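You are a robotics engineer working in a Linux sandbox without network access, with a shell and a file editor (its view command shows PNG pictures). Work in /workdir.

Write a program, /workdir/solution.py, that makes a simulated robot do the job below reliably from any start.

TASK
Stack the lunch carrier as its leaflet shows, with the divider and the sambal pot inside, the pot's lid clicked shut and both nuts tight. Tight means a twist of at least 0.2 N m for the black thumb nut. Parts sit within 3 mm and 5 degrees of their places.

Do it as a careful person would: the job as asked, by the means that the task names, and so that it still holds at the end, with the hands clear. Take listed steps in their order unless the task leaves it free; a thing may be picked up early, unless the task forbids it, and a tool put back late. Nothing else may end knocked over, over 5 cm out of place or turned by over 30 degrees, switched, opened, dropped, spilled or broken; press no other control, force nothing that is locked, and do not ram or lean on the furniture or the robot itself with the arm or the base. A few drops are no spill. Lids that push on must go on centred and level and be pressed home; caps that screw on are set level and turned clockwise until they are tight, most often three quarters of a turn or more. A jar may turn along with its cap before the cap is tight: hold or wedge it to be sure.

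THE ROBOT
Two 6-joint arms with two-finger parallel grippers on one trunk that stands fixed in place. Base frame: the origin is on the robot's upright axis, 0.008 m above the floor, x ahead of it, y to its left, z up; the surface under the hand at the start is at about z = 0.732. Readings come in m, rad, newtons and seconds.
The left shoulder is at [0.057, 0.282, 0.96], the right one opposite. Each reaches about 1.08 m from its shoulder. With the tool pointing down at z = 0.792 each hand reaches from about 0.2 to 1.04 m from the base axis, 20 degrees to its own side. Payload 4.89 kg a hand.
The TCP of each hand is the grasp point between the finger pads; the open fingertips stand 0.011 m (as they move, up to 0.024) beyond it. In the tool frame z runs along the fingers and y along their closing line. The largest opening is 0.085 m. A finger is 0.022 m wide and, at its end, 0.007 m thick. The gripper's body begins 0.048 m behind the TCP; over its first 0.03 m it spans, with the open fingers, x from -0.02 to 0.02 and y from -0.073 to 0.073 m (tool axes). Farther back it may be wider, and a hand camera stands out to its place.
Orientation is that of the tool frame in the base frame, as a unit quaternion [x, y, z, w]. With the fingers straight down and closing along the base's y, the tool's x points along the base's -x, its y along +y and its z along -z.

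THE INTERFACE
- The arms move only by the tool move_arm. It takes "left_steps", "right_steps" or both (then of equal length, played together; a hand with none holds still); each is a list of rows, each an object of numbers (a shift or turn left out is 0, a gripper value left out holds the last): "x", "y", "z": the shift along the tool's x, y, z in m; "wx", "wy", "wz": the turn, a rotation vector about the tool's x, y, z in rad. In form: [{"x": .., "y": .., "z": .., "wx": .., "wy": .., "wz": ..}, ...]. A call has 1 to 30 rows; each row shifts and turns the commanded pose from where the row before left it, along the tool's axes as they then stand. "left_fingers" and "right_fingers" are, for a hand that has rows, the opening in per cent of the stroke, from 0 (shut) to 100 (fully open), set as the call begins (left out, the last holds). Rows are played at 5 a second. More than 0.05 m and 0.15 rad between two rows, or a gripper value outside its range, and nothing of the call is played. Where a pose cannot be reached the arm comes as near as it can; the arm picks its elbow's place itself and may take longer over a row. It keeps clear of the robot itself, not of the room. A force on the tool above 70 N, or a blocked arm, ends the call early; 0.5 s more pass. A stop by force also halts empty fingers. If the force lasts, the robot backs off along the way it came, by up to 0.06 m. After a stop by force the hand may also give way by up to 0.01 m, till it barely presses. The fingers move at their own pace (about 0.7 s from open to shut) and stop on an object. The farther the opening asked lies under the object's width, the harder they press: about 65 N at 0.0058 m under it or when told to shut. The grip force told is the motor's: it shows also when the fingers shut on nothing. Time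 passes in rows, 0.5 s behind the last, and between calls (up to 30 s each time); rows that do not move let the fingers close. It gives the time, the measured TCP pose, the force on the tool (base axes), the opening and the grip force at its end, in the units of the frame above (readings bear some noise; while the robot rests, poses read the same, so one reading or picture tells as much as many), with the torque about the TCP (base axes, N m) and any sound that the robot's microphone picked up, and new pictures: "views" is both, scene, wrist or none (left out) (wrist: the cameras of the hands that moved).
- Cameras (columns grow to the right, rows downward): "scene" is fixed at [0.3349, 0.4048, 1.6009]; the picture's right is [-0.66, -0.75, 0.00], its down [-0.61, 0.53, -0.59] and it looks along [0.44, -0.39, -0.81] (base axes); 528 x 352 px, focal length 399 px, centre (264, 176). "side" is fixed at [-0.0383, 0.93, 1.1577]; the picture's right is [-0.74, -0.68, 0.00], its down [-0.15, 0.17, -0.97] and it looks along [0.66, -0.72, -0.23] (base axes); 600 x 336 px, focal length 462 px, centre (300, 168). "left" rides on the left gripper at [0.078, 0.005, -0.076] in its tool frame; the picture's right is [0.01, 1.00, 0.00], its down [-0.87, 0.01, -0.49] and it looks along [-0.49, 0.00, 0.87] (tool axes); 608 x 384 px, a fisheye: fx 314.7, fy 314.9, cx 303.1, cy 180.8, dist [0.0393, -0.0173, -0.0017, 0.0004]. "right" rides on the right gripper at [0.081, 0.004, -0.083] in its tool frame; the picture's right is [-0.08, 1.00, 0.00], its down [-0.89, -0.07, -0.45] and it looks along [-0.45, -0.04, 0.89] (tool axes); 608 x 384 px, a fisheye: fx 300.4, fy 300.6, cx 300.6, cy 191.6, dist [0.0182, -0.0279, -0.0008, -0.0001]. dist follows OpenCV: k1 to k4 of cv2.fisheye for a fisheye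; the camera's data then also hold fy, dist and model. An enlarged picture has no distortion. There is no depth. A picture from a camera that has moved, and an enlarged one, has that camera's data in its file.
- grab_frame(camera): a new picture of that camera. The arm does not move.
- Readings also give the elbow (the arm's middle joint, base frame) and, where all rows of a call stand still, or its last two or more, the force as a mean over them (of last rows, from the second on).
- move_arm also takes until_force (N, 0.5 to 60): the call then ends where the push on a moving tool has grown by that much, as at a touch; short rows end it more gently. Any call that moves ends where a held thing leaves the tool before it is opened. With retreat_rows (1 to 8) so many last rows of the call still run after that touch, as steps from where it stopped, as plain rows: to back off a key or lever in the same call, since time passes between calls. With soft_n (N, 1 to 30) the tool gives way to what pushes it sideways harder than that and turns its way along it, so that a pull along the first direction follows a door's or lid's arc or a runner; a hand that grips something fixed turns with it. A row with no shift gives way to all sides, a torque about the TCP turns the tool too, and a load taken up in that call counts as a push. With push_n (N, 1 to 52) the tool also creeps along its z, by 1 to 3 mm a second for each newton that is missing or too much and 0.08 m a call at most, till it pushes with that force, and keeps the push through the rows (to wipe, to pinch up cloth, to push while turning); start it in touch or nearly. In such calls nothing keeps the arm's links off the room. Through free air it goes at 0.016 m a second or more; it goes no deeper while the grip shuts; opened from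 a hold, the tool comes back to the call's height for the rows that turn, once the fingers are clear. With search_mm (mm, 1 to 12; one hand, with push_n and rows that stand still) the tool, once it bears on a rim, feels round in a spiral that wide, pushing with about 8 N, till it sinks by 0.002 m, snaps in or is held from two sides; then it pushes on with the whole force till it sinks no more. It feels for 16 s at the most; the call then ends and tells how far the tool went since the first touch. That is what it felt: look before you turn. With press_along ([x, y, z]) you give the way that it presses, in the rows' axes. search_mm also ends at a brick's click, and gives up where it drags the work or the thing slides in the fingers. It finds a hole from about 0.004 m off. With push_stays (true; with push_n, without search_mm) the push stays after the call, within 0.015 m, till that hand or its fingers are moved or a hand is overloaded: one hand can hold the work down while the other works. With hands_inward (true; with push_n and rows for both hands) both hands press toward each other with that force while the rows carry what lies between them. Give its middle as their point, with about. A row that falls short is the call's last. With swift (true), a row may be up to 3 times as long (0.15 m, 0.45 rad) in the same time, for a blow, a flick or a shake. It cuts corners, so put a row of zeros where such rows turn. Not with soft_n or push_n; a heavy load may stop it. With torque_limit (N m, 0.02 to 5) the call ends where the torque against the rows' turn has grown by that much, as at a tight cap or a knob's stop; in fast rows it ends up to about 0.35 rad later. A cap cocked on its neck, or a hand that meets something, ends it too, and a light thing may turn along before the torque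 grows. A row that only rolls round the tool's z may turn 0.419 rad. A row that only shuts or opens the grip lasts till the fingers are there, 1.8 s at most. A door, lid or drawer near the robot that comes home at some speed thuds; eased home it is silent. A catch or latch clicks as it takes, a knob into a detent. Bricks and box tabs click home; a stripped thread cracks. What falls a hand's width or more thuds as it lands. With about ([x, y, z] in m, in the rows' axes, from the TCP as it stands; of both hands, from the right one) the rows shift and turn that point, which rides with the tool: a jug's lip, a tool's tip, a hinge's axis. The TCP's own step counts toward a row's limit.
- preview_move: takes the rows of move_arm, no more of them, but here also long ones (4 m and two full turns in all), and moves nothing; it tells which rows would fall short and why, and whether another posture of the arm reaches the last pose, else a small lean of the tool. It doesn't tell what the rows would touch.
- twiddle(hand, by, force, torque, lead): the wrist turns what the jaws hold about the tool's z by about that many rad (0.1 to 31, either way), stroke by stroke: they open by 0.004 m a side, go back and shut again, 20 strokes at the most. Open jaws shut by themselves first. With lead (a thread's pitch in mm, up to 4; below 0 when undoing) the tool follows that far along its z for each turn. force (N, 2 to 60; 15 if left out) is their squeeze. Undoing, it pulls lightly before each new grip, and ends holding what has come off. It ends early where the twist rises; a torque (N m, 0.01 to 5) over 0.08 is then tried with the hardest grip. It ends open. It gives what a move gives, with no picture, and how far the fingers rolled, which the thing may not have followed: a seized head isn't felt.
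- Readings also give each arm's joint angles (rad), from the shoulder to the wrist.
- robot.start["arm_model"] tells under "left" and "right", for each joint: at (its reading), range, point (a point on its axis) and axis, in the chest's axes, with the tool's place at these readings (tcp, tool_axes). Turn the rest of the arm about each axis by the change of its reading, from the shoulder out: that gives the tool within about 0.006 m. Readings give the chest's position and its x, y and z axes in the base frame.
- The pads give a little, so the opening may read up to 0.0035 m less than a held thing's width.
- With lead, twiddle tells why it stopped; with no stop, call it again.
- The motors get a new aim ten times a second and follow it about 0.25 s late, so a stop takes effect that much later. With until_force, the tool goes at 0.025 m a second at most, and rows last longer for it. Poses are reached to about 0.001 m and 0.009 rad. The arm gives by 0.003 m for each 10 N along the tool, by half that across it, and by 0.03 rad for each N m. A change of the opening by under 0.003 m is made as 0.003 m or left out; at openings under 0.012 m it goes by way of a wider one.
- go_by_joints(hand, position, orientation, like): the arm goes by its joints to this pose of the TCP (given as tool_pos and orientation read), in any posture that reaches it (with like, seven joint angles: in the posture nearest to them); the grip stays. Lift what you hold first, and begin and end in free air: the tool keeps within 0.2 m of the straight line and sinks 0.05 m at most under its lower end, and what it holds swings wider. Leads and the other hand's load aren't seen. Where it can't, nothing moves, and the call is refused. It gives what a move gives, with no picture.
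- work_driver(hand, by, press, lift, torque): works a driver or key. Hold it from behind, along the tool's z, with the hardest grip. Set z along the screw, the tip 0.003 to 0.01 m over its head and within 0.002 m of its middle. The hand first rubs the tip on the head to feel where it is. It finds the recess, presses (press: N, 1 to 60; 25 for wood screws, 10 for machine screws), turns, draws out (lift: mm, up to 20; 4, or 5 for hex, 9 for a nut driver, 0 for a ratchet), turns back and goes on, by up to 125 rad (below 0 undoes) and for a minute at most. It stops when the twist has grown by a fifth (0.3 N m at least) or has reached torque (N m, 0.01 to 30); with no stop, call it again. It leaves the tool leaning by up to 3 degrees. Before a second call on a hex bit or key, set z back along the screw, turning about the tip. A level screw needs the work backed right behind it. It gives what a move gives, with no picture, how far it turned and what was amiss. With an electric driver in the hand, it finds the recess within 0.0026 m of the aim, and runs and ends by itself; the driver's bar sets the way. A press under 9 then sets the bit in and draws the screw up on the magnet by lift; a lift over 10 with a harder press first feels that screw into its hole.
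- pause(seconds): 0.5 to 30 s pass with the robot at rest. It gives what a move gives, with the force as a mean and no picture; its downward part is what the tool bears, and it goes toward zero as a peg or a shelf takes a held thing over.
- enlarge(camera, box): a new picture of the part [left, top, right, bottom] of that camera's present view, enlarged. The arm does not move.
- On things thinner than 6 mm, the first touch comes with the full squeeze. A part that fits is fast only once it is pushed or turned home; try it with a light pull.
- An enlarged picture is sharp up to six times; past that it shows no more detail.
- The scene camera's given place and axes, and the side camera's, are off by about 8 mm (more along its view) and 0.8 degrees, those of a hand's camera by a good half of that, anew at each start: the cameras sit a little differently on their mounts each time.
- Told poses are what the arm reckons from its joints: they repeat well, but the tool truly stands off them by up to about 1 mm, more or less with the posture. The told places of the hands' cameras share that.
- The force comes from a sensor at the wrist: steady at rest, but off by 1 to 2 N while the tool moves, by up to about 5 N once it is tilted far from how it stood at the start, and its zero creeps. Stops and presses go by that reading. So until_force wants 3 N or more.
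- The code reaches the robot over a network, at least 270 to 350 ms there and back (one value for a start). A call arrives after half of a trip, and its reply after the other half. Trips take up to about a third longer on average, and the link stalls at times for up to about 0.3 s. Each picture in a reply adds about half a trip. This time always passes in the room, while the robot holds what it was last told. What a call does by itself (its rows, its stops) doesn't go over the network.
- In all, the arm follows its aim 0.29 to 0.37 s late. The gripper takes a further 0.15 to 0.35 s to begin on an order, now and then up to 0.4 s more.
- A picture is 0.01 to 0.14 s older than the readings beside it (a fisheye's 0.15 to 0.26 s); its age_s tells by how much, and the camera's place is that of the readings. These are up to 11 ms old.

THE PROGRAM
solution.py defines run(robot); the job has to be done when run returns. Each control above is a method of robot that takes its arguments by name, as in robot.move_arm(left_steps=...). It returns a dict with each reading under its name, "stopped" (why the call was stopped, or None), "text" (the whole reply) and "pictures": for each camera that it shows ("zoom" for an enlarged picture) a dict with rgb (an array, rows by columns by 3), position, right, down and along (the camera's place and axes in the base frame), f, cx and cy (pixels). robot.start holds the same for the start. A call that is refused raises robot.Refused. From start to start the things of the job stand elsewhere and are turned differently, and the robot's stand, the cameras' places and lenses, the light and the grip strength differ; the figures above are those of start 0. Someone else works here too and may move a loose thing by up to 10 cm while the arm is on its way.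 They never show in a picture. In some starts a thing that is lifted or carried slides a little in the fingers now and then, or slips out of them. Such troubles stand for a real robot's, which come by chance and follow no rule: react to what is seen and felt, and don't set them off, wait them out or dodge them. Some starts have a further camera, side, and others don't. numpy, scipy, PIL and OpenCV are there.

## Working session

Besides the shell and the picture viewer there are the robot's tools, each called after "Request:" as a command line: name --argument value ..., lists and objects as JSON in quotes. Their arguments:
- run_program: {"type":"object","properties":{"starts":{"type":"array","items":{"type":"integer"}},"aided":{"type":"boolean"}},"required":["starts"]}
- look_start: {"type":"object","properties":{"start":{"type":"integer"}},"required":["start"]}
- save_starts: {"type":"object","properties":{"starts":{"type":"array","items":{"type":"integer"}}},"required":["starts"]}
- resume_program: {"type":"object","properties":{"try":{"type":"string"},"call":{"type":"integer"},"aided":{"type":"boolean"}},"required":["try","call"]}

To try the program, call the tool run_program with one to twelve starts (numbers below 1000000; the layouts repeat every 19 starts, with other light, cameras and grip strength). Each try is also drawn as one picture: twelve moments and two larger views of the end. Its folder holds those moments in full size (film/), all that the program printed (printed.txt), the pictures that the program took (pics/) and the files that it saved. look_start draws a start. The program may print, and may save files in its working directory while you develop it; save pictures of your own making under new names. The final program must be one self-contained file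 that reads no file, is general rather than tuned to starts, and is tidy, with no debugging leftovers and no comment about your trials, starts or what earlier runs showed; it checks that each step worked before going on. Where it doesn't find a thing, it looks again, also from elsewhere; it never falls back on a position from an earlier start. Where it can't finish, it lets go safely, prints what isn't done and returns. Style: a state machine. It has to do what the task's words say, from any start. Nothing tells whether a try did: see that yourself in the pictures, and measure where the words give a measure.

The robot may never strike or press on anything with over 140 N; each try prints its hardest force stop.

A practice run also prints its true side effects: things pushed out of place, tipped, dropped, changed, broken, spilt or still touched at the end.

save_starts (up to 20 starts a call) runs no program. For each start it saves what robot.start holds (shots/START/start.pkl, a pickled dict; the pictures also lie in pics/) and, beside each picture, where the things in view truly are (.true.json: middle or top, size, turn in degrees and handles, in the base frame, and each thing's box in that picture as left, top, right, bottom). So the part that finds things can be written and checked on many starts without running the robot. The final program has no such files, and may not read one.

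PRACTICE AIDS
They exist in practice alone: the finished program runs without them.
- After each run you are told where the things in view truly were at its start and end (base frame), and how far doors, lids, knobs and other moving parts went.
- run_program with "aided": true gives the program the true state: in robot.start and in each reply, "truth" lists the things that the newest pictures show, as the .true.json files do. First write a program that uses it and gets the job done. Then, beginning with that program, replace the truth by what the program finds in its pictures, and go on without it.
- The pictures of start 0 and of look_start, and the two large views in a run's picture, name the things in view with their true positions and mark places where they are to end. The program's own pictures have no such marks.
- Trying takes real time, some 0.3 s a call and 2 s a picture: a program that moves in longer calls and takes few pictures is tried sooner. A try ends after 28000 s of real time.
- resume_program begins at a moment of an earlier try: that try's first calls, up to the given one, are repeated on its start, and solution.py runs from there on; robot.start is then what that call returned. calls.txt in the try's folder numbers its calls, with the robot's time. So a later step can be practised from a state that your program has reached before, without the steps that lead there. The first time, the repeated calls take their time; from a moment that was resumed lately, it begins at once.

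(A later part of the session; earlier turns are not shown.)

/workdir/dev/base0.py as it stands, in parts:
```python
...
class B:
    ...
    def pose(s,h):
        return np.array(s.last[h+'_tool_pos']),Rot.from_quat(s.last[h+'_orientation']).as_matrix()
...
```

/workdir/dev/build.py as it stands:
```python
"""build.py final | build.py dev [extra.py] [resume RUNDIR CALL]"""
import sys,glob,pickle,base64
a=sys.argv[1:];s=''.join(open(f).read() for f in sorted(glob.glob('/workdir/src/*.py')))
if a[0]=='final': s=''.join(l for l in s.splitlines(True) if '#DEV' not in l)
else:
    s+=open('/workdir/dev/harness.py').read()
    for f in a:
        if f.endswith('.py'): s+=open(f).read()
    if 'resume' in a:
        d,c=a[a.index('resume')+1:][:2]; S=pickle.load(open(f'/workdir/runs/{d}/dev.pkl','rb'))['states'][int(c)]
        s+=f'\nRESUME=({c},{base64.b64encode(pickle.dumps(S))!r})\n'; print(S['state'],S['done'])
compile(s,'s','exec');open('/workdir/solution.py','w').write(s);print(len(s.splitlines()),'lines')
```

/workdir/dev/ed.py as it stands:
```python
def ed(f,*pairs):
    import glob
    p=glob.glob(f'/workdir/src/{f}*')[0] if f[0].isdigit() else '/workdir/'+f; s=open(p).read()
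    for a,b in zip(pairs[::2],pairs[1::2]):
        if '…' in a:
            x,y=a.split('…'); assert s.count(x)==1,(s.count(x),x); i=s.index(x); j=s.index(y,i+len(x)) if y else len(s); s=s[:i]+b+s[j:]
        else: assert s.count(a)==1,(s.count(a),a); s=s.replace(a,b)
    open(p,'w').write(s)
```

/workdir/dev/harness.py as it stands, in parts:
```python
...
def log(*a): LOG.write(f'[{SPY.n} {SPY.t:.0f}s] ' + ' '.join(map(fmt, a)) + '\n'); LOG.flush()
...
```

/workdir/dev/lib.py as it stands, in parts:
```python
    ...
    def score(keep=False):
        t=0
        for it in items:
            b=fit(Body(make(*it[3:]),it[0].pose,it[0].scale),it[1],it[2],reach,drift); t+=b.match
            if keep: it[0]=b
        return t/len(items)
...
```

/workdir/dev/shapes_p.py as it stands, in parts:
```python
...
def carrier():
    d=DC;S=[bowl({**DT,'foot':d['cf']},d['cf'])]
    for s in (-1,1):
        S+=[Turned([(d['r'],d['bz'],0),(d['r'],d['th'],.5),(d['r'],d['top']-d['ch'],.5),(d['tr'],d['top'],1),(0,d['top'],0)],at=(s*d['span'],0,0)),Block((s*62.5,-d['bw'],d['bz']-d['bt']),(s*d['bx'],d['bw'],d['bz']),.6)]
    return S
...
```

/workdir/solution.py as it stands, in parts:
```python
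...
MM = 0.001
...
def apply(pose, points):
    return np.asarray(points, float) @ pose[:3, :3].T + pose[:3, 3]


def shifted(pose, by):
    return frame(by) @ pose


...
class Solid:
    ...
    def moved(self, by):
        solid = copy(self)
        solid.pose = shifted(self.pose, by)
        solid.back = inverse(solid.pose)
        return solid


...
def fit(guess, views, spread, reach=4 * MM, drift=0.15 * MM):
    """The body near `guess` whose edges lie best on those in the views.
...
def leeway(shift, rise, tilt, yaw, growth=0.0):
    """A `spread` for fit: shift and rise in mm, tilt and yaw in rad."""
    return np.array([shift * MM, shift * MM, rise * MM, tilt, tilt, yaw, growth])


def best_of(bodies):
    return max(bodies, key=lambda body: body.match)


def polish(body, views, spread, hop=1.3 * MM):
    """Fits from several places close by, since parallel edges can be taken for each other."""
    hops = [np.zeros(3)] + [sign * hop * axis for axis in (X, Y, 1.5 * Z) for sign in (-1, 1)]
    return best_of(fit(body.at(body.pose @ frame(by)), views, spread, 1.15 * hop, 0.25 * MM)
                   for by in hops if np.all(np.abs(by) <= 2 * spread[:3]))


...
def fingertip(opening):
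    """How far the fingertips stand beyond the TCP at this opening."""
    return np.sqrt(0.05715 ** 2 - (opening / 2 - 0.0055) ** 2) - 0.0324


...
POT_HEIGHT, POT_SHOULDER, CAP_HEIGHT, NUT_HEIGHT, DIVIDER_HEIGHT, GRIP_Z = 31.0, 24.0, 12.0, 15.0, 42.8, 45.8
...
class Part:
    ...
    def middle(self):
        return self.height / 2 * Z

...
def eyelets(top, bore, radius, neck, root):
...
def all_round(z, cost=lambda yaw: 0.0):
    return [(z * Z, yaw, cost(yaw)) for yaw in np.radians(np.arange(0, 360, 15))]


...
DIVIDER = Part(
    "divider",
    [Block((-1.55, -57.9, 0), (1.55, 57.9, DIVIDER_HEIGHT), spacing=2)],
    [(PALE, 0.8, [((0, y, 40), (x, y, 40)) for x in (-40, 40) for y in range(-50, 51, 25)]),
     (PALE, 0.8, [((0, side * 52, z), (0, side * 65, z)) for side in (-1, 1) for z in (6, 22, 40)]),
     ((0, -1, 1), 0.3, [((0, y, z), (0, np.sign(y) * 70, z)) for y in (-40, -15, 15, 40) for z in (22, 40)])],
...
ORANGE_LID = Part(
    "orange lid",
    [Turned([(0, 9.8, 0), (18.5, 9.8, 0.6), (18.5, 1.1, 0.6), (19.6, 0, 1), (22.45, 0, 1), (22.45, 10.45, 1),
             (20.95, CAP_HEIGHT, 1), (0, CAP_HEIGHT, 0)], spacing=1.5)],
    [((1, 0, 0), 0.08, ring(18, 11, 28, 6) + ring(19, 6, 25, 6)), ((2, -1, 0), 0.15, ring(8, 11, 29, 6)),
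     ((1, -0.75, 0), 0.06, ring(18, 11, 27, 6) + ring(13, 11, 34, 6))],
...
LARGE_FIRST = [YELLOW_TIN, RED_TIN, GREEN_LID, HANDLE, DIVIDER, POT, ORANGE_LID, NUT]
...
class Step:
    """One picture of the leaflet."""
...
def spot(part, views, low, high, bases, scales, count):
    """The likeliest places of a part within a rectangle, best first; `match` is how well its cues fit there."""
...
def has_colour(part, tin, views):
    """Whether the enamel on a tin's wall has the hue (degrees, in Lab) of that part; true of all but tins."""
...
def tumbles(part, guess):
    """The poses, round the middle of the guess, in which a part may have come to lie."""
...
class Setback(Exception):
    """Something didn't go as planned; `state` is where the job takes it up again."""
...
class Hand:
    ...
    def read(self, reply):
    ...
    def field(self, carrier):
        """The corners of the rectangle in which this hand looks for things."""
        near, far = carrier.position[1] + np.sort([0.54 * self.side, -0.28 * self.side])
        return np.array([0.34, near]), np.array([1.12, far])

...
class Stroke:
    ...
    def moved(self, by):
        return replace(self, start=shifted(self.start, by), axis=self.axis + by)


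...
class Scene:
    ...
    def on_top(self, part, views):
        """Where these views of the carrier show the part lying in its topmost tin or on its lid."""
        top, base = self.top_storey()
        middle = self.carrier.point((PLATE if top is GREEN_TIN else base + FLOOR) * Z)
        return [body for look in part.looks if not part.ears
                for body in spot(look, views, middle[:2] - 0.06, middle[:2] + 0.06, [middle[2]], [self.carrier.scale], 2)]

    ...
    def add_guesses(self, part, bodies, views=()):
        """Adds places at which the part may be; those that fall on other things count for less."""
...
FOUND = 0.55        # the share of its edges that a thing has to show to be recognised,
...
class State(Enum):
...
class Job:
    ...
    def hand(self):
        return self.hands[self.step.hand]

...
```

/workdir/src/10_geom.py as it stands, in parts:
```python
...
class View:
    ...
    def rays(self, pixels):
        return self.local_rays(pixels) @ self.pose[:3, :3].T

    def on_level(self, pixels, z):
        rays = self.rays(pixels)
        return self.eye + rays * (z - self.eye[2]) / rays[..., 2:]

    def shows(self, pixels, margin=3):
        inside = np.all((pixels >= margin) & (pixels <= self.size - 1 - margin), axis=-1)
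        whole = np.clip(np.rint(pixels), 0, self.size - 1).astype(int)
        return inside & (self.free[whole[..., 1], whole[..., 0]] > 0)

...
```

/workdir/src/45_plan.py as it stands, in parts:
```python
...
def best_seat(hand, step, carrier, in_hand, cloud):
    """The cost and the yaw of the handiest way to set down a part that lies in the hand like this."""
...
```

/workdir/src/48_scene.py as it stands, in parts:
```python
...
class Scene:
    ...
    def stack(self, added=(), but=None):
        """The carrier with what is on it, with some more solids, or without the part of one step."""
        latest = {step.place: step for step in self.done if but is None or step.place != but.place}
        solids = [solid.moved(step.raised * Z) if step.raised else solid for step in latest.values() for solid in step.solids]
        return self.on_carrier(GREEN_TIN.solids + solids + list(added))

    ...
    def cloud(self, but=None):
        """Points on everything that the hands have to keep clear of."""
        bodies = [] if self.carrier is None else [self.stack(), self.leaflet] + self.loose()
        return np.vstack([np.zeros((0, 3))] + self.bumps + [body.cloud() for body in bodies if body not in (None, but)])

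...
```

```bash
cd /workdir && cat src/10_geom.py src/22_hand_shape.py src/25_calib.py
```

```text
"""Stacks the lunch carrier as its leaflet shows.

Every part is known as a few simple solids. The hand cameras find a part by its colours and measure it by fitting
those solids to the edges in their pictures: on the table, in the fingers, and in its place on the carrier.
`Job` is the state machine that takes the parts one after the other.
"""
from collections import Counter
from copy import copy
from dataclasses import dataclass, field, replace
from enum import Enum, auto
from functools import cached_property
from itertools import product

import cv2
import numpy as np
from scipy.optimize import least_squares
from scipy.spatial.transform import Rotation

MM = 0.001
X, Y, Z = np.eye(3)


# ---------------------------------------------------------------- geometry

def unit(v):
    v = np.asarray(v, float)
    return v / np.maximum(np.linalg.norm(v, axis=-1, keepdims=True), 1e-12)


def wrap(angle, period=2 * np.pi):
    return (angle + period / 2) % period - period / 2


def frame(position=(0, 0, 0), rotation=np.eye(3)):
    """A pose as a 4 x 4 matrix."""
    pose = np.eye(4)
    pose[:3, :3] = rotation
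    pose[:3, 3] = position
    return pose


def turn(rotvec):
    return frame(rotation=Rotation.from_rotvec(rotvec).as_matrix())


def twist(six):
    """The pose for a shift (first three) and a rotation vector (last three)."""
    return frame(six[:3]) @ turn(six[3:6])


def inverse(pose):
    return frame(-pose[:3, :3].T @ pose[:3, 3], pose[:3, :3].T)


def apply(pose, points):
    return np.asarray(points, float) @ pose[:3, :3].T + pose[:3, 3]


def shifted(pose, by):
    return frame(by) @ pose


def at_height(pose, z):
    return shifted(pose, (z - pose[2, 3]) * Z)


def rotvec_of(pose):
    return Rotation.from_matrix(pose[:3, :3]).as_rotvec()


def yaw_of(pose):
    return np.arctan2(pose[1, 0], pose[0, 0])


def tilt_of(pose):
    return np.arccos(np.clip(pose[2, 2], -1, 1))


def upright(position, yaw=0.0):
    return frame(position) @ turn(yaw * Z)


def gap(a, b):
    """Distance and angle between two poses."""
    return np.linalg.norm(a[:3, 3] - b[:3, 3]), np.linalg.norm(rotvec_of(inverse(a) @ b))


def hand_pose(position, yaw=0.0, lean=0.0):
    """Fingers down; at yaw 0 the camera is on the robot's side, and a lean tips the fingers away from it."""
    return upright(position, yaw) @ turn((np.pi - lean) * Y)


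def hand_yaw(pose):
    return np.arctan2(-pose[0, 1], pose[1, 1])


def between(start, goal, stride):
    """Hand poses from start to goal; the wrist unwinds rather than taking the shorter way round."""
    way = goal[:3, 3] - start[:3, 3]
    spin = (hand_yaw(goal) - hand_yaw(start)) * Z
    lean = rotvec_of(inverse(turn(spin) @ start) @ goal)
    count = 1 + int(max(np.linalg.norm(way) / stride, (abs(spin[2]) + np.linalg.norm(lean)) / 0.145))
    return [frame(start[:3, 3] + share * way, (turn(share * spin) @ start @ turn(share * lean))[:3, :3])
            for share in np.linspace(0, 1, count + 1)]


def circle_of(centre, radius, count=12):
    angles = np.arange(count) * 2 * np.pi / count
    return np.asarray(centre) + radius * np.column_stack([np.cos(angles), np.sin(angles), 0 * angles])


# ---------------------------------------------------------------- pictures

class View:
    """A picture with its camera. `mount` is the measured error of the camera's told place."""

    def __init__(self, picture, mount=np.eye(4)):
        self.rgb = np.ascontiguousarray(picture["rgb"])
        axes = np.column_stack([picture["right"], picture["down"], picture["along"]])
        self.told = frame(picture["position"], Rotation.from_matrix(axes).as_matrix())
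        self.pose = self.told @ mount
        self.focal = np.array([picture["f"], picture.get("fy", picture["f"])])
        self.dist = picture["dist"] if picture.get("model") == "fisheye" else None
        self.centre = np.array([picture["cx"], picture["cy"]]) - (0.0 if self.dist is None else 0.5)
        self.size = np.array(self.rgb.shape[1::-1])
        self.free = np.ones(self.rgb.shape[:2], np.uint8)
        self.screens = []
        self._lab = None
        self.number = picture.get("number")  #DEV

    @property
    def eye(self):
        return self.pose[:3, 3]

    @property
    def lab(self):
        if self._lab is None:
            smooth = cv2.GaussianBlur(self.rgb.astype(np.float32) / 255, (0, 0), 0.7)
            self._lab = cv2.cvtColor(smooth, cv2.COLOR_RGB2Lab)
        return self._lab

    def _bend(self, angle):
        return 1 + sum(k * angle ** (2 * i + 2) for i, k in enumerate(self.dist))

    def project(self, points, pose=None):
        local = apply(inverse(self.pose if pose is None else pose), points)
        if self.dist is None:
            return self.centre + self.focal * local[..., :2] / np.maximum(local[..., 2:], 1e-3)
        radius = np.maximum(np.linalg.norm(local[..., :2], axis=-1, keepdims=True), 1e-9)
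        angle = np.minimum(np.arctan2(radius, local[..., 2:]), 1.45)
        return self.centre + self.focal * local[..., :2] / radius * angle * self._bend(angle)

    def local_rays(self, pixels):
        flat = (np.asarray(pixels, float) - self.centre) / self.focal
        radius = np.maximum(np.linalg.norm(flat, axis=-1, keepdims=True), 1e-9)
        angle = np.arctan(radius)
        if self.dist is not None:
            for _ in range(8):
                angle = np.minimum(radius / self._bend(angle), 1.45)
        return np.concatenate([flat / radius * np.sin(angle), np.cos(angle)], axis=-1)

    def rays(self, pixels):
        return self.local_rays(pixels) @ self.pose[:3, :3].T

    def on_level(self, pixels, z):
        rays = self.rays(pixels)
        return self.eye + rays * (z - self.eye[2]) / rays[..., 2:]

    def shows(self, pixels, margin=3):
        inside = np.all((pixels >= margin) & (pixels <= self.size - 1 - margin), axis=-1)
        whole = np.clip(np.rint(pixels), 0, self.size - 1).astype(int)
        return inside & (self.free[whole[..., 1], whole[..., 0]] > 0)

    def sample(self, pixels, image=None):
        """Colours (Lab, unless another image is given) at an array of pixels."""
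        image = self.lab if image is None else image
        grid = np.asarray(pixels, np.float32).reshape(-1, pixels.shape[-2], 2)
        values = cv2.remap(image, grid, None, cv2.INTER_LINEAR, borderMode=cv2.BORDER_REPLICATE)
        return values.reshape(pixels.shape[:-1] + image.shape[2:])

    def hide(self, corners):
        """Marks as unusable what lies behind the convex body with these corners."""
        pixels = np.clip(self.project(corners), -20000, 20000).astype(np.int32)
        cv2.fillConvexPoly(self.free, cv2.convexHull(pixels), 0)



# ---------------------------------------------------------------- the gripper's shape (tool axes)

FULL_OPENING = 0.0855


def fingertip(opening):
    """How far the fingertips stand beyond the TCP at this opening."""
    return np.sqrt(0.05715 ** 2 - (opening / 2 - 0.0055) ** 2) - 0.0324


def wrist_of(pose):
    return apply(pose, -0.242 * Z)


def open_pads():
    """The pads of the open gripper, with the edges that its own camera sees."""
    tip, solids = fingertip(FULL_OPENING) / MM, []
    heel = tip - 37.5
    for side in (-1, 1):
        face, seam, back = side * (FULL_OPENING / 2 / MM + np.array([0, 1.37, 6.6]))
        lines = [((x, y, heel + 1), (x, y, tip - 6), 1) for x, y in ((11, seam), (11, back), (-11, face))]
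        lines += [((-6, face, tip), (6, face, tip), 2), ((11, seam, heel), (11, back, heel), 3),
                  ((9.58, seam, tip - 1.42), (9.58, back, tip - 1.42), 3)]
        solids.append(Block((-11, face, heel), (11, back, tip - 8), lines=lines, spacing=1.0))
    return solids


def finger_blocks(opening):
    tip, face = fingertip(opening) / MM, opening / 2 / MM
    blocks = [Block((-22, -45, -48), (22, 45, -70))]
    for side in (-1, 1):
        blocks += [Block((-11.8, side * (face - 0.6), tip + 0.6), (11.8, side * (face + 8.5), tip - 40)),
                   Block((-10, side * (face + 7), tip - 8), (10, side * (face + 17), tip - 40)),
                   Block((-15, side * (face + 1), tip - 37), (17, side * (face + 26), tip - 50)),
                   Block((-20, side * min(face, 18), tip - 46), (21, side * max(face + 34, 45), -65))]
    return blocks


def hand_blocks(opening, camera):
    """Boxes round the fingers, the knuckles, the wrist, and the camera at this pose with its stalk."""
    return finger_blocks(opening) + [
        Block((-20, -73, -48), (20, 73, -115)), Block((-40, -42, -70), (40, 42, -240)),
        Block((-17, -17, 3), (17, 17, -32), at=camera[:3, 3] / MM, rotvec=rotvec_of(camera)),
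        Block((38, -14, -85), (80, 14, -135))]


def hide_gripper(view, tool, opening):
    """Marks the parts of a picture that the camera's own gripper covers."""
    for block in finger_blocks(opening):
        view.hide(apply(tool, block.corners() * MM))

# ---------------------------------------------------------------- camera calibration

class Level:
    """A regular grid on a horizontal plane; a view sampled on it looks as if taken from straight above."""

    def __init__(self, low, high, z, step):
        self.low, self.z, self.step = np.asarray(low, float)[:2], z, step
        xs, ys = np.meshgrid(np.arange(low[0], high[0], step), np.arange(low[1], high[1], step))
        self.points = np.dstack([xs, ys, np.full_like(xs, z)])

    def place(self, cells):
        cells = np.asarray(cells, float)
        return np.concatenate([self.low + cells * self.step, np.full(cells.shape[:-1] + (1,), self.z)], axis=-1)

    def picture(self, view, image=None):
        pixels = view.project(self.points)
        return view.sample(pixels, image), view.shows(pixels)


def cross_rays(eye_a, rays_a, eye_b, rays_b):
    """Where pairs of rays come closest, and the angle by which they miss each other."""
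    normal = np.cross(rays_a, rays_b)
    square = np.maximum(np.sum(normal ** 2, axis=-1), 1e-9)
    base = eye_b - eye_a
    along_a = np.sum(np.cross(base, rays_b) * normal, axis=-1) / square
    along_b = np.sum(np.cross(base, rays_a) * normal, axis=-1) / square
    lever = np.sum(np.cross(base, rays_a) ** 2 + np.cross(base, rays_b) ** 2, axis=-1)
    miss = np.sum(base * normal, axis=-1) / np.sqrt(lever + 1e-12)
    return (eye_a + rays_a * along_a[..., None] + eye_b + rays_b * along_b[..., None]) / 2, miss


def match_spots(views, level):
    """Spots seen in two views each: the views' indices and the rays in camera axes."""
    sift = cv2.SIFT_create(2500, contrastThreshold=0.012, enable_precise_upscale=True)
    found = []
    for view in views:
        grey, valid = level.picture(view, cv2.cvtColor(view.rgb, cv2.COLOR_RGB2GRAY))
        spots = sift.detect(grey, cv2.erode(valid.astype(np.uint8), np.ones((9, 9))))
        spots = [cv2.KeyPoint(*at, size, 0) for at, size in {(s.pt, s.size) for s in spots if s.size < 14}]
        spots, marks = sift.compute(grey, spots)
        places = level.place(np.reshape([s.pt for s in spots], (-1, 2)))
        found.append((view.local_rays(view.project(places)), marks))
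    rows = [np.zeros((0, 8))]
    for a, (rays_a, marks_a) in enumerate(found):
        for b, (rays_b, marks_b) in enumerate(found[:a]):
            if min(len(rays_a), len(rays_b)) < 2:
                continue
            pairs = cv2.BFMatcher().knnMatch(marks_a, marks_b, k=2)
            rows += [[a, b, *rays_a[best.queryIdx], *rays_b[best.trainIdx]]
                     for best, second in pairs if best.distance < 0.72 * second.distance]
    rows = np.vstack(rows)
    return rows[:, 0].astype(int), rows[:, 1].astype(int), rows[:, 2:5], rows[:, 5:8]


def triangulate(poses, matches):
    a, b, rays_a, rays_b = matches
    return cross_rays(poses[a, :3, 3], np.einsum("nij,nj->ni", poses[a, :3, :3], rays_a),
                      poses[b, :3, 3], np.einsum("nij,nj->ni", poses[b, :3, :3], rays_b))


def solve_mount(told, matches, mount_of, expected):
    """The mount, out of those that `mount_of` gives, for which the rays to each spot meet."""
    def misses(error):
        return triangulate(told @ mount_of(error), matches)[1]

    error = np.zeros(len(expected))
    for tolerance in (0.02, 0.01, 0.005, 0.002, 0.001, 0.0006, 0.0006):
        weight = 1000 / (1 + (misses(error) / (2 * tolerance)) ** 2)
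        error = least_squares(lambda e: np.r_[weight * misses(e), e / expected], error, x_scale=expected).x
    return mount_of(error), np.sum(np.abs(misses(error)) < 0.001)


def calibrate(views, level, pad_view, tool):
    """The error of a hand camera's told place, or None if the pictures don't tell it.

    Its turn comes from spots seen in several views, its shift from where it sees the pads of its own gripper."""
    told = np.array([view.told for view in views])
    matches = match_spots(views, level)
    rough, _ = solve_mount(told, matches, twist, np.array([4 * MM] * 3 + [0.008] * 3))
    pad_view.pose = pad_view.told @ rough
    pads = best_of(fit(Body(open_pads(), tool @ frame(depth * MM * Z)), [pad_view], leeway(2, 3, 0, 0), 2.5 * MM)
                   for depth in range(-20, 21, 2))
    pads = polish(pads, [pad_view], leeway(2, 2, 0, 0))
    seen, true = apply(inverse(pad_view.pose), pads.position), apply(inverse(pad_view.told), tool[:3, 3])
    mount, agreeing = solve_mount(told, matches, lambda e: frame(true) @ turn(e) @ frame(-seen), np.full(3, 0.008))
    log("calibrate", pads.match, agreeing)  #DEV
    return mount if pads.match > 0.7 and agreeing > 60 else None
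```

```bash
cd /workdir && cat src/20_solids.py; grep -n '.\{121,\}' src/*.py | grep -v '#DEV'
```

```text
# ---------------------------------------------------------------- solids (sizes in mm)

class Solid:
    """A piece of a part. Its edges are rows of point, tangent and weight."""

    def __init__(self, at=(0, 0, 0), rotvec=(0, 0, 0), spacing=3.0):
        self.pose = frame(at) @ turn(rotvec)
        self.back = inverse(self.pose)
        self.spacing = spacing

    def line(self, start, end, weight):
        start, end = np.asarray(start, float), np.asarray(end, float)
        count = max(1, round(np.linalg.norm(end - start) / self.spacing))
        share = (np.arange(count)[:, None] + 0.5) / count
        return np.hstack([start + share * (end - start), np.tile([*unit(end - start), weight], (count, 1))])

    def edges(self, eye):
        rows = np.vstack([np.zeros((0, 7))] + self.own_edges(apply(self.back, eye)))
        rows = rows[rows[:, 6] > 0]
        return np.hstack([apply(self.pose, rows[:, :3]), rows[:, 3:6] @ self.pose[:3, :3].T, rows[:, 6:]])

    def covers(self, points, eye):
        points = apply(self.back, points)
        return self.own_covers(points, unit(apply(self.back, eye) - points))

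    def corners(self):
        return apply(self.pose, self.own_corners())

    def cloud(self):
        return apply(self.pose, self.own_cloud())

    def moved(self, by):
        solid = copy(self)
        solid.pose = shifted(self.pose, by)
        solid.back = inverse(solid.pose)
        return solid


class Turned(Solid):
    """A body of revolution; its profile is rows of radius, height and the weight of that circle."""

    def __init__(self, profile, flank=1.0, **placing):
        super().__init__(**placing)
        self.profile, self.flank = np.array(profile, float), flank
        self.circles = [self.circle(*row) for row in self.profile if row[0] > 0]

    def circle(self, radius, z, weight):
        count = max(12, 4 * round(np.pi * radius / 2 / self.spacing))
        angle = (np.arange(count) + 0.5) * 2 * np.pi / count
        cos, sin, one = np.cos(angle), np.sin(angle), np.ones(count)
        return np.column_stack([radius * cos, radius * sin, z * one, -sin, cos, 0 * one, weight * one])

    def own_edges(self, eye):
        rows = list(self.circles)
        away, bearing = np.hypot(eye[0], eye[1]), np.arctan2(eye[1], eye[0])
        for (r0, z0, _), (r1, z1, _) in zip(self.profile, self.profile[1:]):
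            if r0 == r1 and z1 - z0 > 4 and away > 1.3 * r0:
                for angle in bearing + np.array([-1, 1]) * np.arccos(r0 / away):
                    foot = [r0 * np.cos(angle), r0 * np.sin(angle)]
                    rows.append(self.line(foot + [z0], foot + [z1], self.flank))
        return rows

    def own_covers(self, points, rays):
        hit = np.zeros(len(points), bool)
        for (r0, z0, _), (r1, z1, _) in zip(self.profile, self.profile[1:]):
            if z0 == z1:
                way = (z0 - points[:, 2]) / (rays[:, 2] + 1e-12)
                radius = np.linalg.norm(points[:, :2] + way[:, None] * rays[:, :2], axis=1)
                hit |= (way > 0.2) & ((radius - r0) * (radius - r1) <= 0)
                continue
            slope = (r1 - r0) / (z1 - z0)
            here, growth = r0 + slope * (points[:, 2] - z0), slope * rays[:, 2]
            a = np.sum(rays[:, :2] ** 2, axis=1) - growth ** 2 + 1e-12
            b = np.sum(rays[:, :2] * points[:, :2], axis=1) - here * growth
            root = b ** 2 - a * (np.sum(points[:, :2] ** 2, axis=1) - here ** 2)
            for sign in (-1, 1):
                way = (sign * np.sqrt(np.abs(root)) - b) / a
                z = points[:, 2] + way * rays[:, 2]
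                hit |= (root > 0) & (way > 0.2) & ((z - z0) * (z - z1) <= 0)
        return hit

    def own_corners(self):
        radius, heights = self.profile[:, 0].max(), self.profile[:, 1]
        return np.vstack([circle_of(z * Z, radius, 16) for z in (heights.min(), heights.max())])

    def own_cloud(self):
        outline = self.profile[:, :2]
        rings = [np.linspace(a, b, 2 + int(np.linalg.norm(b - a) / 8))[1:] for a, b in zip(outline, outline[1:])]
        return np.vstack([circle_of(z * Z, radius, 6 + int(radius)) for radius, z in np.vstack([outline[:1]] + rings)])


class Block(Solid):
    """A box; its edges are its own twelve, or the lines (start, end, weight) that are given."""

    def __init__(self, low, high, weight=1.0, lines=None, **placing):
        super().__init__(**placing)
        self.low, self.high = np.minimum(low, high), np.maximum(low, high)
        if lines is None:
            corners = self.own_corners()
            lines = [(a, b, weight) for i, a in enumerate(corners) for b in corners[:i] if np.sum(a != b) == 1]
        self.lines = [self.line(*line) for line in lines]

    def own_edges(self, eye):
        return self.lines

    def own_covers(self, points, rays):
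        ways = (np.array([self.low, self.high])[:, None] - points) / (rays + 1e-12)
        return ways.max(axis=0).min(axis=1) > np.maximum(ways.min(axis=0).max(axis=1), 0) + 0.2

    def distances(self, points):
        points = apply(self.back, points)
        return np.linalg.norm(np.maximum(np.maximum(self.low - points, points - self.high), 0), axis=1)

    def own_corners(self):
        return np.array([np.where([i & 1, i & 2, i & 4], self.high, self.low) for i in range(8)], float)

    def own_cloud(self):
        axes = [np.linspace(low, high, 2 + int((high - low) / 7)) for low, high in zip(self.low, self.high)]
        return np.stack(np.meshgrid(*axes), axis=-1).reshape(-1, 3)


class Body:
    """Solids at a pose, and the factor by which they are larger than their drawn sizes."""

    def __init__(self, solids, pose, scale=1.0):
        self.solids, self.pose, self.scale = solids, pose, scale
        self.match = self.evidence = 0.0

    @property
    def position(self):
        return self.pose[:3, 3]

    def point(self, local):
        return apply(self.pose, np.asarray(local, float) * MM * self.scale)

    def local(self, points):
        return apply(inverse(self.pose), points) / (MM * self.scale)

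    def corners(self):
        return self.point(np.vstack([solid.corners() for solid in self.solids]))

    def cloud(self):
        return self.point(np.vstack([solid.cloud() for solid in self.solids]))

    def at(self, pose):
        return Body(self.solids, pose, self.scale)

    def covers(self, points, eye):
        points, eye = self.local(points), self.local(eye)
        return np.any([solid.covers(points, eye) for solid in self.solids], axis=0)

    def outline(self, view):
        """The edges that a view can see: points in space, their pixels, normals in the picture and weights."""
        rows = np.vstack([solid.edges(self.local(view.eye)) for solid in self.solids])
        points = self.point(rows[:, :3])
        pixels = view.project(points)
        seen = view.shows(pixels)
        for body in [self] + view.screens:
            seen &= ~body.covers(points, view.eye)
        along = unit(view.project(self.point(rows[:, :3] + 0.1 * rows[:, 3:6])) - pixels)
        return points[seen], pixels[seen], (along[:, ::-1] * [1, -1])[seen], rows[seen, 6]


# ---------------------------------------------------------------- fitting solids to pictures

def edge_marks(view, pixels, normals, reach, keep=5):
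    """The strongest colour edges within `reach` pixels along each normal: their offsets and strengths."""
    step = max(0.75, reach / 22)
    offsets = np.arange(-np.ceil(reach / step) - 2, np.ceil(reach / step) + 3) * step
    line = pixels[:, None] + offsets[:, None] * normals[:, None]
    along = (normals[:, ::-1] * [1, -1])[:, None]
    colours = np.mean([view.sample(line + k * along) for k in (-2.4, -1.2, 0, 1.2, 2.4)], axis=0)
    change = np.linalg.norm(colours[:, 2:] - colours[:, :-2], axis=2) / (0.4 + colours[:, 1:-1, 0] / 80)
    left, middle, right = change[:, :-2], change[:, 1:-1], change[:, 2:]
    peak = np.where((middle > left) & (middle >= right) & view.shows(line[:, 2:-2], 1), middle, 0)
    place = offsets[2:-2] + step * np.clip((right - left) / (2 * (2 * middle - left - right) + 1e-9), -0.5, 0.5)
    best = np.argsort(-peak, axis=1)[:, :keep]
    peak = np.maximum(np.take_along_axis(peak, best, 1) - 1.0, 0)
    return np.take_along_axis(place, best, 1), peak / (peak + 4.0)


def edge_equations(body, views, reach):
    """Per edge point: how it moves with the pose, the scale and each view's drift, and the edges near it (m)."""
    slopes, offsets, strengths, weights, grain = [], [], [], [], []
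    for index, view in enumerate(views):
        points, pixels, normals, weight = body.outline(view)
        if len(points) < 8:
            continue
        push = np.column_stack([np.sum((view.project(points + 1e-4 * axis) - pixels) * normals, axis=1) / 1e-4
                                for axis in body.pose[:3, :3].T])
        pixel = 1 / np.linalg.norm(push, axis=1)
        push, lever = unit(push), apply(inverse(body.pose), points)
        drift = np.zeros((len(points), 2 * len(views)))
        drift[:, 2 * index:2 * index + 2] = normals
        offset, strength = edge_marks(view, pixels, normals, max(reach / np.median(pixel), 3))
        slopes.append(np.column_stack([push, np.cross(lever, push), np.sum(lever * push, axis=1), drift]))
        offsets.append(offset * pixel[:, None])
        strengths.append(strength)
        weights.append(weight)
        grain.append(pixel)
    return [np.concatenate(rows) for rows in (slopes, offsets, strengths, weights, grain)] if slopes else None


def fit(guess, views, spread, reach=4 * MM, drift=0.15 * MM):
    """The body near `guess` whose edges lie best on those in the views.

    `spread` tells how far it may be expected to shift, turn (its own axes) and grow; `match` of the result is
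    the share of its edges that were found, `evidence` their amount."""
    body = guess.at(guess.pose)
    stiffness = 1 / (np.r_[spread, np.full(2 * len(views), drift)] + 1e-7) ** 2
    state = np.zeros(len(stiffness))
    for width in np.geomspace(reach, 0.7 * MM, 4):
        equations = edge_equations(body, views, width + 0.5 * MM)
        if equations is None:
            body.match = 0.0
            break
        slopes, offsets, strengths, weights, grain = equations
        finest = np.maximum(0.5 * grain, 0.15 * MM)
        move = np.r_[np.zeros(7), state[7:]]
        state[7:] = 0
        for share in (0.7, 0.6, 0.5, 0.4, 0.33, 0.27, 0.22):
            blur = np.maximum(share * width, finest)
            pull = strengths * np.exp(-0.5 * ((offsets - (slopes @ move)[:, None]) / blur[:, None]) ** 2)
            total = pull.sum(axis=1) + 1e-9
            trust = weights * total / (total + 0.3) / (2 * blur) ** 2
            move = np.linalg.solve((slopes.T * trust) @ slopes + np.diag(stiffness),
                                   (slopes.T * trust) @ (np.sum(pull * offsets, axis=1) / total) - stiffness * state)
        state += move
        body.pose, body.scale = body.pose @ twist(move), body.scale * (1 + move[6])
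        near = np.exp(-0.5 * ((offsets - (slopes @ move)[:, None]) / (1.5 * finest[:, None])) ** 2)
        body.match = np.average(np.max(near * np.minimum(2 * strengths, 1), axis=1), weights=weights)
        body.evidence = body.match * weights.sum()
    return body


def leeway(shift, rise, tilt, yaw, growth=0.0):
    """A `spread` for fit: shift and rise in mm, tilt and yaw in rad."""
    return np.array([shift * MM, shift * MM, rise * MM, tilt, tilt, yaw, growth])


def best_of(bodies):
    return max(bodies, key=lambda body: body.match)


def polish(body, views, spread, hop=1.3 * MM):
    """Fits from several places close by, since parallel edges can be taken for each other."""
    hops = [np.zeros(3)] + [sign * hop * axis for axis in (X, Y, 1.5 * Z) for sign in (-1, 1)]
    return best_of(fit(body.at(body.pose @ frame(by)), views, spread, 1.15 * hop, 0.25 * MM)
                   for by in hops if np.all(np.abs(by) <= 2 * spread[:3]))


def screened(views, bodies):
    """The same views, knowing that these bodies stand in the way."""
    copies = [copy(view) for view in views]
    for view in copies:
        view.screens = view.screens + list(bodies)
    return copies
src/30_parts.py:137:    ears=eyelets(8.0, 3.75, 9.5, 6.2, 63.4), holds=all_round(18, lambda yaw: 0.25 * abs(np.cos(yaw))), width=21, depth=7)
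src/30_parts.py:211:            steps += [pot, Step(ORANGE_LID, "right", pot.seat + POT_SHOULDER * Z, POT_HEIGHT - POT_SHOULDER, pot.solids, 2)]
src/35_find.py:29:            score[index] = (total - 0.5 * count) / (np.maximum(count, 0.8 * len(pairs)) + 0.05 * len(pairs) * len(views))
src/35_find.py:158:            tumbled = best_of(fit(body.at(shifted(start, rise * MM * Z)), views, leeway(6, 6, 0.2, 0.2), 8 * MM, 0.3 * MM)
src/40_hand.py:59:        return apply(self.pose, [(x, side * (self.opening / 2 + 5 * MM), fingertip(self.opening)) for x in (-0.01, 0.01)])
src/40_hand.py:150:        """Sets the fingers, then turns by this angle clockwise round the stroke's axis; tells whether it was stopped."""
src/48_scene.py:24:        solids = [solid.moved(step.raised * Z) if step.raised else solid for step in latest.values() for solid in step.solids]
src/48_scene.py:64:                for body in spot(look, views, middle[:2] - 0.06, middle[:2] + 0.06, [middle[2]], [self.carrier.scale], 2)]
src/48_scene.py:75:        likely = [body for body in bodies if body.match > part.faintest and (not views or has_colour(part, body, views))]
src/48_scene.py:88:            found = spot(part, views, *hand.field(self.carrier), [self.table, self.table + 0.01], [self.carrier.scale], 6)
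src/50_job.py:233:        body = best_of(fit(guess.at(shifted(self.seat, by * MM * Z)), views, rough) for by in np.arange(0, proud + 7, 3))
src/50_job.py:358:            scene.add_guesses(step.part, [body] * bool(body.match > FOUND) + scene.on_top(step.part, self.carrier_views))
src/50_job.py:402:            raise Setback(f"the {part.name} has to be righted", State.HAND_OVER if part is DIVIDER.fallen else State.SET_DOWN)
src/50_job.py:575:        """Turns the nut stroke by stroke, slowly near its seat, until it resists; one that is only started stays short."""
```

```bash
cd /workdir && . dev/env && python - <<'E'
from ed import ed
ed('30','''    ears=eyelets(8.0, 3.75, 9.5, 6.2, 63.4), holds=all_round(18, lambda yaw: 0.25 * abs(np.cos(yaw))), width=21, depth=7)''',
'''    ears=eyelets(8.0, 3.75, 9.5, 6.2, 63.4),
    holds=all_round(18, lambda yaw: 0.25 * abs(np.cos(yaw))), width=21, depth=7)''',
'''            steps += [pot, Step(ORANGE_LID, "right", pot.seat + POT_SHOULDER * Z, POT_HEIGHT - POT_SHOULDER, pot.solids, 2)]''',
'''            lid = Step(ORANGE_LID, "right", pot.seat + POT_SHOULDER * Z, POT_HEIGHT - POT_SHOULDER, pot.solids, 2)
            steps += [pot, lid]''')
ed('35','''            score[index] = (total - 0.5 * count) / (np.maximum(count, 0.8 * len(pairs)) + 0.05 * len(pairs) * len(views))''',
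'''            wanted = np.maximum(count, 0.8 * len(pairs)) + 0.05 * len(pairs) * len(views)
            score[index] = (total - 0.5 * count) / wanted''',
'''            tumbled = best_of(fit(body.at(shifted(start, rise * MM * Z)), views, leeway(6, 6, 0.2, 0.2), 8 * MM, 0.3 * MM)
                              for start in tumbles(part, best_of(guesses)))
''','''            starts = [body.at(shifted(start, rise * MM * Z)) for start in tumbles(part, best_of(guesses))]
            tumbled = best_of(fit(start, views, leeway(6, 6, 0.2, 0.2), 8 * MM, 0.3 * MM) for start in starts)
''')
ed('40','''        side = -np.sign((self.torque - self.untwisted) @ self.pose[:3, 0])
        return apply(self.pose, [(x, side * (self.opening / 2 + 5 * MM), fingertip(self.opening)) for x in (-0.01, 0.01)])''',
'''        y = -np.sign((self.torque - self.untwisted) @ self.pose[:3, 0]) * (self.opening / 2 + 5 * MM)
        return apply(self.pose, [(x, y, fingertip(self.opening)) for x in (-0.01, 0.01)])''',
'''"""Sets the fingers, then turns by this angle clockwise round the stroke's axis; tells whether it was stopped."""''',
'''"""Sets the fingers, then turns so far clockwise round the stroke's axis; tells whether it was stopped."""''')
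ed('48','''        solids = [solid.moved(step.raised * Z) if step.raised else solid for step in latest.values() for solid in step.solids]''',
'''        solids = [solid.moved(step.raised * Z) if step.raised else solid
                  for step in latest.values() for solid in step.solids]''',
'''        return [body for look in part.looks if not part.ears
                for body in spot(look, views, middle[:2] - 0.06, middle[:2] + 0.06, [middle[2]], [self.carrier.scale], 2)]''',
'''        low, high = middle[:2] - 0.06, middle[:2] + 0.06
        return [body for look in part.looks if not part.ears
                for body in spot(look, views, low, high, [middle[2]], [self.carrier.scale], 2)]''',
'''        likely = [body for body in bodies if body.match > part.faintest and (not views or has_colour(part, body, views))]''',
'''        likely = [body for body in bodies
                  if body.match > part.faintest and (not views or has_colour(part, body, views))]''',
'''        for part in sorted(parts, key=LARGE_FIRST.index):
            found = spot(part, views, *hand.field(self.carrier), [self.table, self.table + 0.01], [self.carrier.scale], 6)
            self.add_guesses(part, found, views)
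''','''        bases = [self.table, self.table + 0.01]
        for part in sorted(parts, key=LARGE_FIRST.index):
            self.add_guesses(part, spot(part, views, *hand.field(self.carrier), bases, [self.carrier.scale], 6), views)
''')
ed('50','''        body = best_of(fit(guess.at(shifted(self.seat, by * MM * Z)), views, rough) for by in np.arange(0, proud + 7, 3))
        body = polish(body, views, fine)
''','''        starts = [guess.at(shifted(self.seat, by * MM * Z)) for by in np.arange(0, proud + 7, 3)]
        body = polish(best_of(fit(start, views, rough) for start in starts), views, fine)
''',
'''            scene.add_guesses(step.part, [body] * bool(body.match > FOUND) + scene.on_top(step.part, self.carrier_views))
''','''            askew = [body] if body.match > FOUND else []
            scene.add_guesses(step.part, askew + scene.on_top(step.part, self.carrier_views))
''',
'''            raise Setback(f"the {part.name} has to be righted", State.HAND_OVER if part is DIVIDER.fallen else State.SET_DOWN)
''','''            raise Setback(f"the {part.name} has to be righted",
                          State.HAND_OVER if part is DIVIDER.fallen else State.SET_DOWN)
''',
'''"""Turns the nut stroke by stroke, slowly near its seat, until it resists; one that is only started stays short."""''',
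'''"""Turns the nut stroke by stroke until it resists, slowly near its seat; to start it, it stops short."""''')
E
grep -n '.\{121,\}' src/*.py | grep -v '#DEV'; python dev/build.py final; cat > dev/unused.py <<'E'
import ast,re,collections
s=open('/workdir/solution.py').read();t=ast.parse(s)
W=collections.Counter(re.findall(r'\w+',s))
for n in ast.walk(t):
    if isinstance(n,(ast.FunctionDef,ast.ClassDef)) and W[n.name]<2 and n.name.upper() not in W: print('unused def',n.name)
    if isinstance(n,ast.FunctionDef):
        st={x.id for x in ast.walk(n) if isinstance(x,ast.Name) and isinstance(x.ctx,ast.Store)}|{a.arg for a in n.args.args}
        ld={x.id for x in ast.walk(n) if isinstance(x,ast.Name) and isinstance(x.ctx,ast.Load)}
        if st-ld-{'_','self'}: print(n.name,st-ld-{'_','self'})
    if isinstance(n,ast.alias) and W[(n.asname or n.name)]<2: print('import',n.name)
for n in t.body:
    if isinstance(n,ast.Assign):
        for x in ast.walk(n.targets[0]):
            if isinstance(x,ast.Name) and W[x.id]<2: print('const',x.id)
at={x.attr for x in ast.walk(t) if isinstance(x,ast.Attribute) and isinstance(x.ctx,ast.Store)}-{x.attr for x in ast.walk(t) if isinstance(x,ast.Attribute) and isinstance(x.ctx,ast.Load)};print('attrs',at)
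import builtins,symtable
g={};exec(s,g)
def walk(tb):
    for sy in tb.get_symbols():
        if sy.is_global() and sy.is_referenced() and sy.get_name() not in g and not hasattr(builtins,sy.get_name()): print('UNDEFINED',tb.get_name(),sy.get_name())
    for c in tb.get_children(): walk(c)
walk(symtable.symtable(s,'s','exec'))
E
python dev/unused.py; cat dev/harness.py
```

```text
2160 lines
unused def on_level
own_edges {'eye'}
choose_seat {'cost'}
attrs set()
UNDEFINED top side
UNDEFINED top solid
UNDEFINED top yaw
UNDEFINED top x
UNDEFINED top y
UNDEFINED top z
UNDEFINED top colour
UNDEFINED top clear


# ================= dev harness
import pickle, base64, time, traceback
np.set_printoptions(precision=2, suppress=True, linewidth=220)
LOG = open('log.txt', 'w'); NOTES = []; STATES = {}
def six(T): return np.r_[T[:3, 3], rotvec_of(T)] * 1e3
def fmt(a): return f'{a:.2f}' if isinstance(a, (float, np.floating)) else str(a)
def log(*a): LOG.write(f'[{SPY.n} {SPY.t:.0f}s] ' + ' '.join(map(fmt, a)) + '\n'); LOG.flush()
def note(tag, body, views, twist_of=None, **kw):
    if twist_of is not None: kw['d'] = six(twist_of)
    NOTES.append(dict(tag=tag, call=SPY.n, pose=body.pose, scale=body.scale, match=body.match, step=len(JOB.scene.done),
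                      views=[(v.number, v.pose, getattr(v, 'record', None), body.outline(v)[1].astype(np.float32)) for v in views]))
    log(f'N{len(NOTES) - 1}', tag, 'm', float(body.match), body.position * 1e3, 'yaw', np.degrees(yaw_of(body.pose)), 'tilt', np.degrees(tilt_of(body.pose)), f'sc {body.scale:.4f}' if tag == 'carrier' else '', *[f'{k}={fmt(v)}' for k, v in kw.items()])
class Spy:
    def __init__(s, robot): s.r = robot; s.start = dict(robot.start); s.Refused = robot.Refused; s.n = 0; s.t = 0; s.pics = {}
    def __getattr__(s, name):
        def call(**kw):
            s.n += 1
            try: o = getattr(s.r, name)(**kw)
            except s.Refused as e: log('REFUSED', name, e); raise
            s.t = o.get('time', s.t)
            for p in (o.get('pictures') or {}).values(): p['number'] = s.n
            if name not in ('enlarge', 'grab_frame'):
                hs = [h for h in ('left', 'right') if h + '_steps' in kw or kw.get('hand') == h]
                extra = {k: v for k, v in o.items() if not k.startswith(('left', 'right', 'chest')) and k not in ('text', 'time', 'pictures', 'truth') and v}
                log('   .', name, {k: (len(v) if k.endswith('steps') else round(v, 2) if isinstance(v, float) else v) for k, v in kw.items()},
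                    *[f"{np.array(o[h + '_tool_pos']) * 1e3} F{o[h + '_force']} T{o[h + '_wrist_torque']} o{o[h + '_opening'] * 1e3:.1f} g{o[h + '_grasp_force']}" for h in hs if h + '_force' in o], str(extra or '')[:260])
                TEXT.write(f"--- {s.n}\n{o['text']}\n"); TEXT.flush()
            if o.get('truth'): TRUTH[s.n] = o['truth']
            if HOOK: HOOK(name, kw, o)
            return o
        return call
TEXT = open('text.txt', 'w'); TRUTH = {}
def snapshot(job, state):
    sc = job.scene; B = lambda b: None if b is None else (b.pose, b.scale, b.match)
    return dict(state=state.name, done=len(sc.done), carrier=B(sc.carrier), leaflet=B(sc.leaflet), seat=job.seat, raised=[s.raised for s in sc.done], who=[s.hand for s in sc.done + sc.to_do], target=B(job.target), stroke=None if job.stroke is None else (job.stroke.start, job.stroke.axis, job.stroke.angle, job.stroke.lean), hold=job.hold,
                guesses={p.name: [B(b) for b in bs] for p, bs in sc.guesses.items()},
                hands={n: dict(mount=h.mount, bracket=h.bracket, load=B(h.load), lens={k: v for k, v in h.lens.items() if k != 'rgb'}) for n, h in job.hands.items()},
                arm_model=SPY.start['arm_model'])
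def enter(job, state):
    log('=====', state.name, job.scene.to_do[0].part.name if job.scene.to_do else '', f'cpu {time.process_time():.0f}')
    STATES.setdefault(SPY.n, snapshot(job, state))
    if STOP and STOP(job, state): raise StopIteration
def restore(S):
    SPY.start['arm_model'] = S['arm_model']
    SPY.start.update({k: v for k, v in SPY.pause(seconds=0.5).items() if k != 'pictures'})
    SPY.start['pictures'] = {n: dict(h['lens'], rgb=np.zeros((384, 608, 3), np.uint8)) for n, h in S['hands'].items()}
    job = Job(SPY); sc = job.scene; steps = sc.to_do
    for s, r in zip(steps, S.get('raised', [])): s.raised = r
    for s, r in zip(steps, S.get('who', [])): s.hand = r
    job.stroke, job.hold = (Stroke(*S['stroke']) if S.get('stroke') else None), S.get('hold')
    sc.done, sc.to_do = steps[:S['done']], steps[S['done']:]
    def B(solids, b):
        if b is None: return None
        r = Body(solids, b[0], b[1]); r.match = b[2]; return r
    sc.carrier = B(GREEN_TIN.solids, S['carrier']); job.seat = S["seat"]; sc.leaflet = B(LEAFLET.solids, S.get("leaflet"))
    sc.guesses = {p: [B(p.solids, b) for b in S['guesses'].get(p.name, [])] for p in LARGE_FIRST}
    for n, h in S['hands'].items():
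        H = job.hands[n]; H.mount, H.bracket = h['mount'], h['bracket']; H.load = B(job.step.part.solids, h['load']) if h['load'] else None
    if sc.to_do:
        job.target = B(job.step.part.solids, S.get('target'))
        if S['state'] == 'PICK': job.target = sc.guesses[job.step.part][0]
    return job, State[S['state']]
HOOK = None; RESUME = None; STOP = None; EXPERIMENT = None
def run(robot):
    global SPY, JOB
    SPY = Spy(robot)
    try:
        if RESUME:
            SPY.n = RESUME[0]; JOB, state = restore(pickle.loads(base64.b64decode(RESUME[1])))
        else: JOB, state = Job(SPY), State.CALIBRATE
        EXPERIMENT(JOB, state) if EXPERIMENT else JOB.run(state)
    except StopIteration: pass
    except Exception: log(traceback.format_exc()); print(traceback.format_exc()[-500:])
    finally: pickle.dump(dict(notes=NOTES, states=STATES, truth=TRUTH), open('dev.pkl', 'wb'))
```

```bash
cd /workdir && . dev/env && python - <<'E'
from ed import ed
ed('10','''    def on_level(self, pixels, z):…    def shows(''','')
ed('50','''        cost, yaw = best_seat(self.hand, step, scene.carrier, self.hand.load.pose, scene.stack().cloud())
        log("seat", cost, yaw)  #DEV''','''        _, yaw = best_seat(self.hand, step, scene.carrier, self.hand.load.pose, scene.stack().cloud())
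        log("seat", _, yaw)  #DEV''')
E
grep -l on_level dev/*.py; sed -n 152,162p src/10_geom.py; python dev/fake.py 8 | tail -c 300; python dev/build.py dev; cp -r src keep/src_023
```

```text
dev/collect.py

    def local_rays(self, pixels):
        flat = (np.asarray(pixels, float) - self.centre) / self.focal
        radius = np.maximum(np.linalg.norm(flat, axis=-1, keepdims=True), 1e-9)
        angle = np.arctan(radius)
        if self.dist is not None:
            for _ in range(8):
                angle = np.minimum(radius / self._bend(angle), 1.45)
        return np.concatenate([flat / radius * np.sin(angle), np.cos(angle)], axis=-1)

    def rays(self, pixels):
INSERT RELEASE CHECK REACH_NUT STEADY RUN_DOWN LET_UP CHECK REACH_NUT STEADY RUN_DOWN TIGHTEN LET_UP CHECK REACH_NUT STEADY RUN_DOWN TIGHTEN LET_UP CHECK FINISH 164
2260 lines
```

```bash
cd /workdir && . dev/env && grep -n '\.rays(' src/*.py; python - <<'E'
from ed import ed
ed('10','''    def rays(self, pixels):…    def shows(''','')
E
python dev/build.py dev; rm -r keep/src_023; cp -r src keep/src_023
```

```text
2257 lines
```

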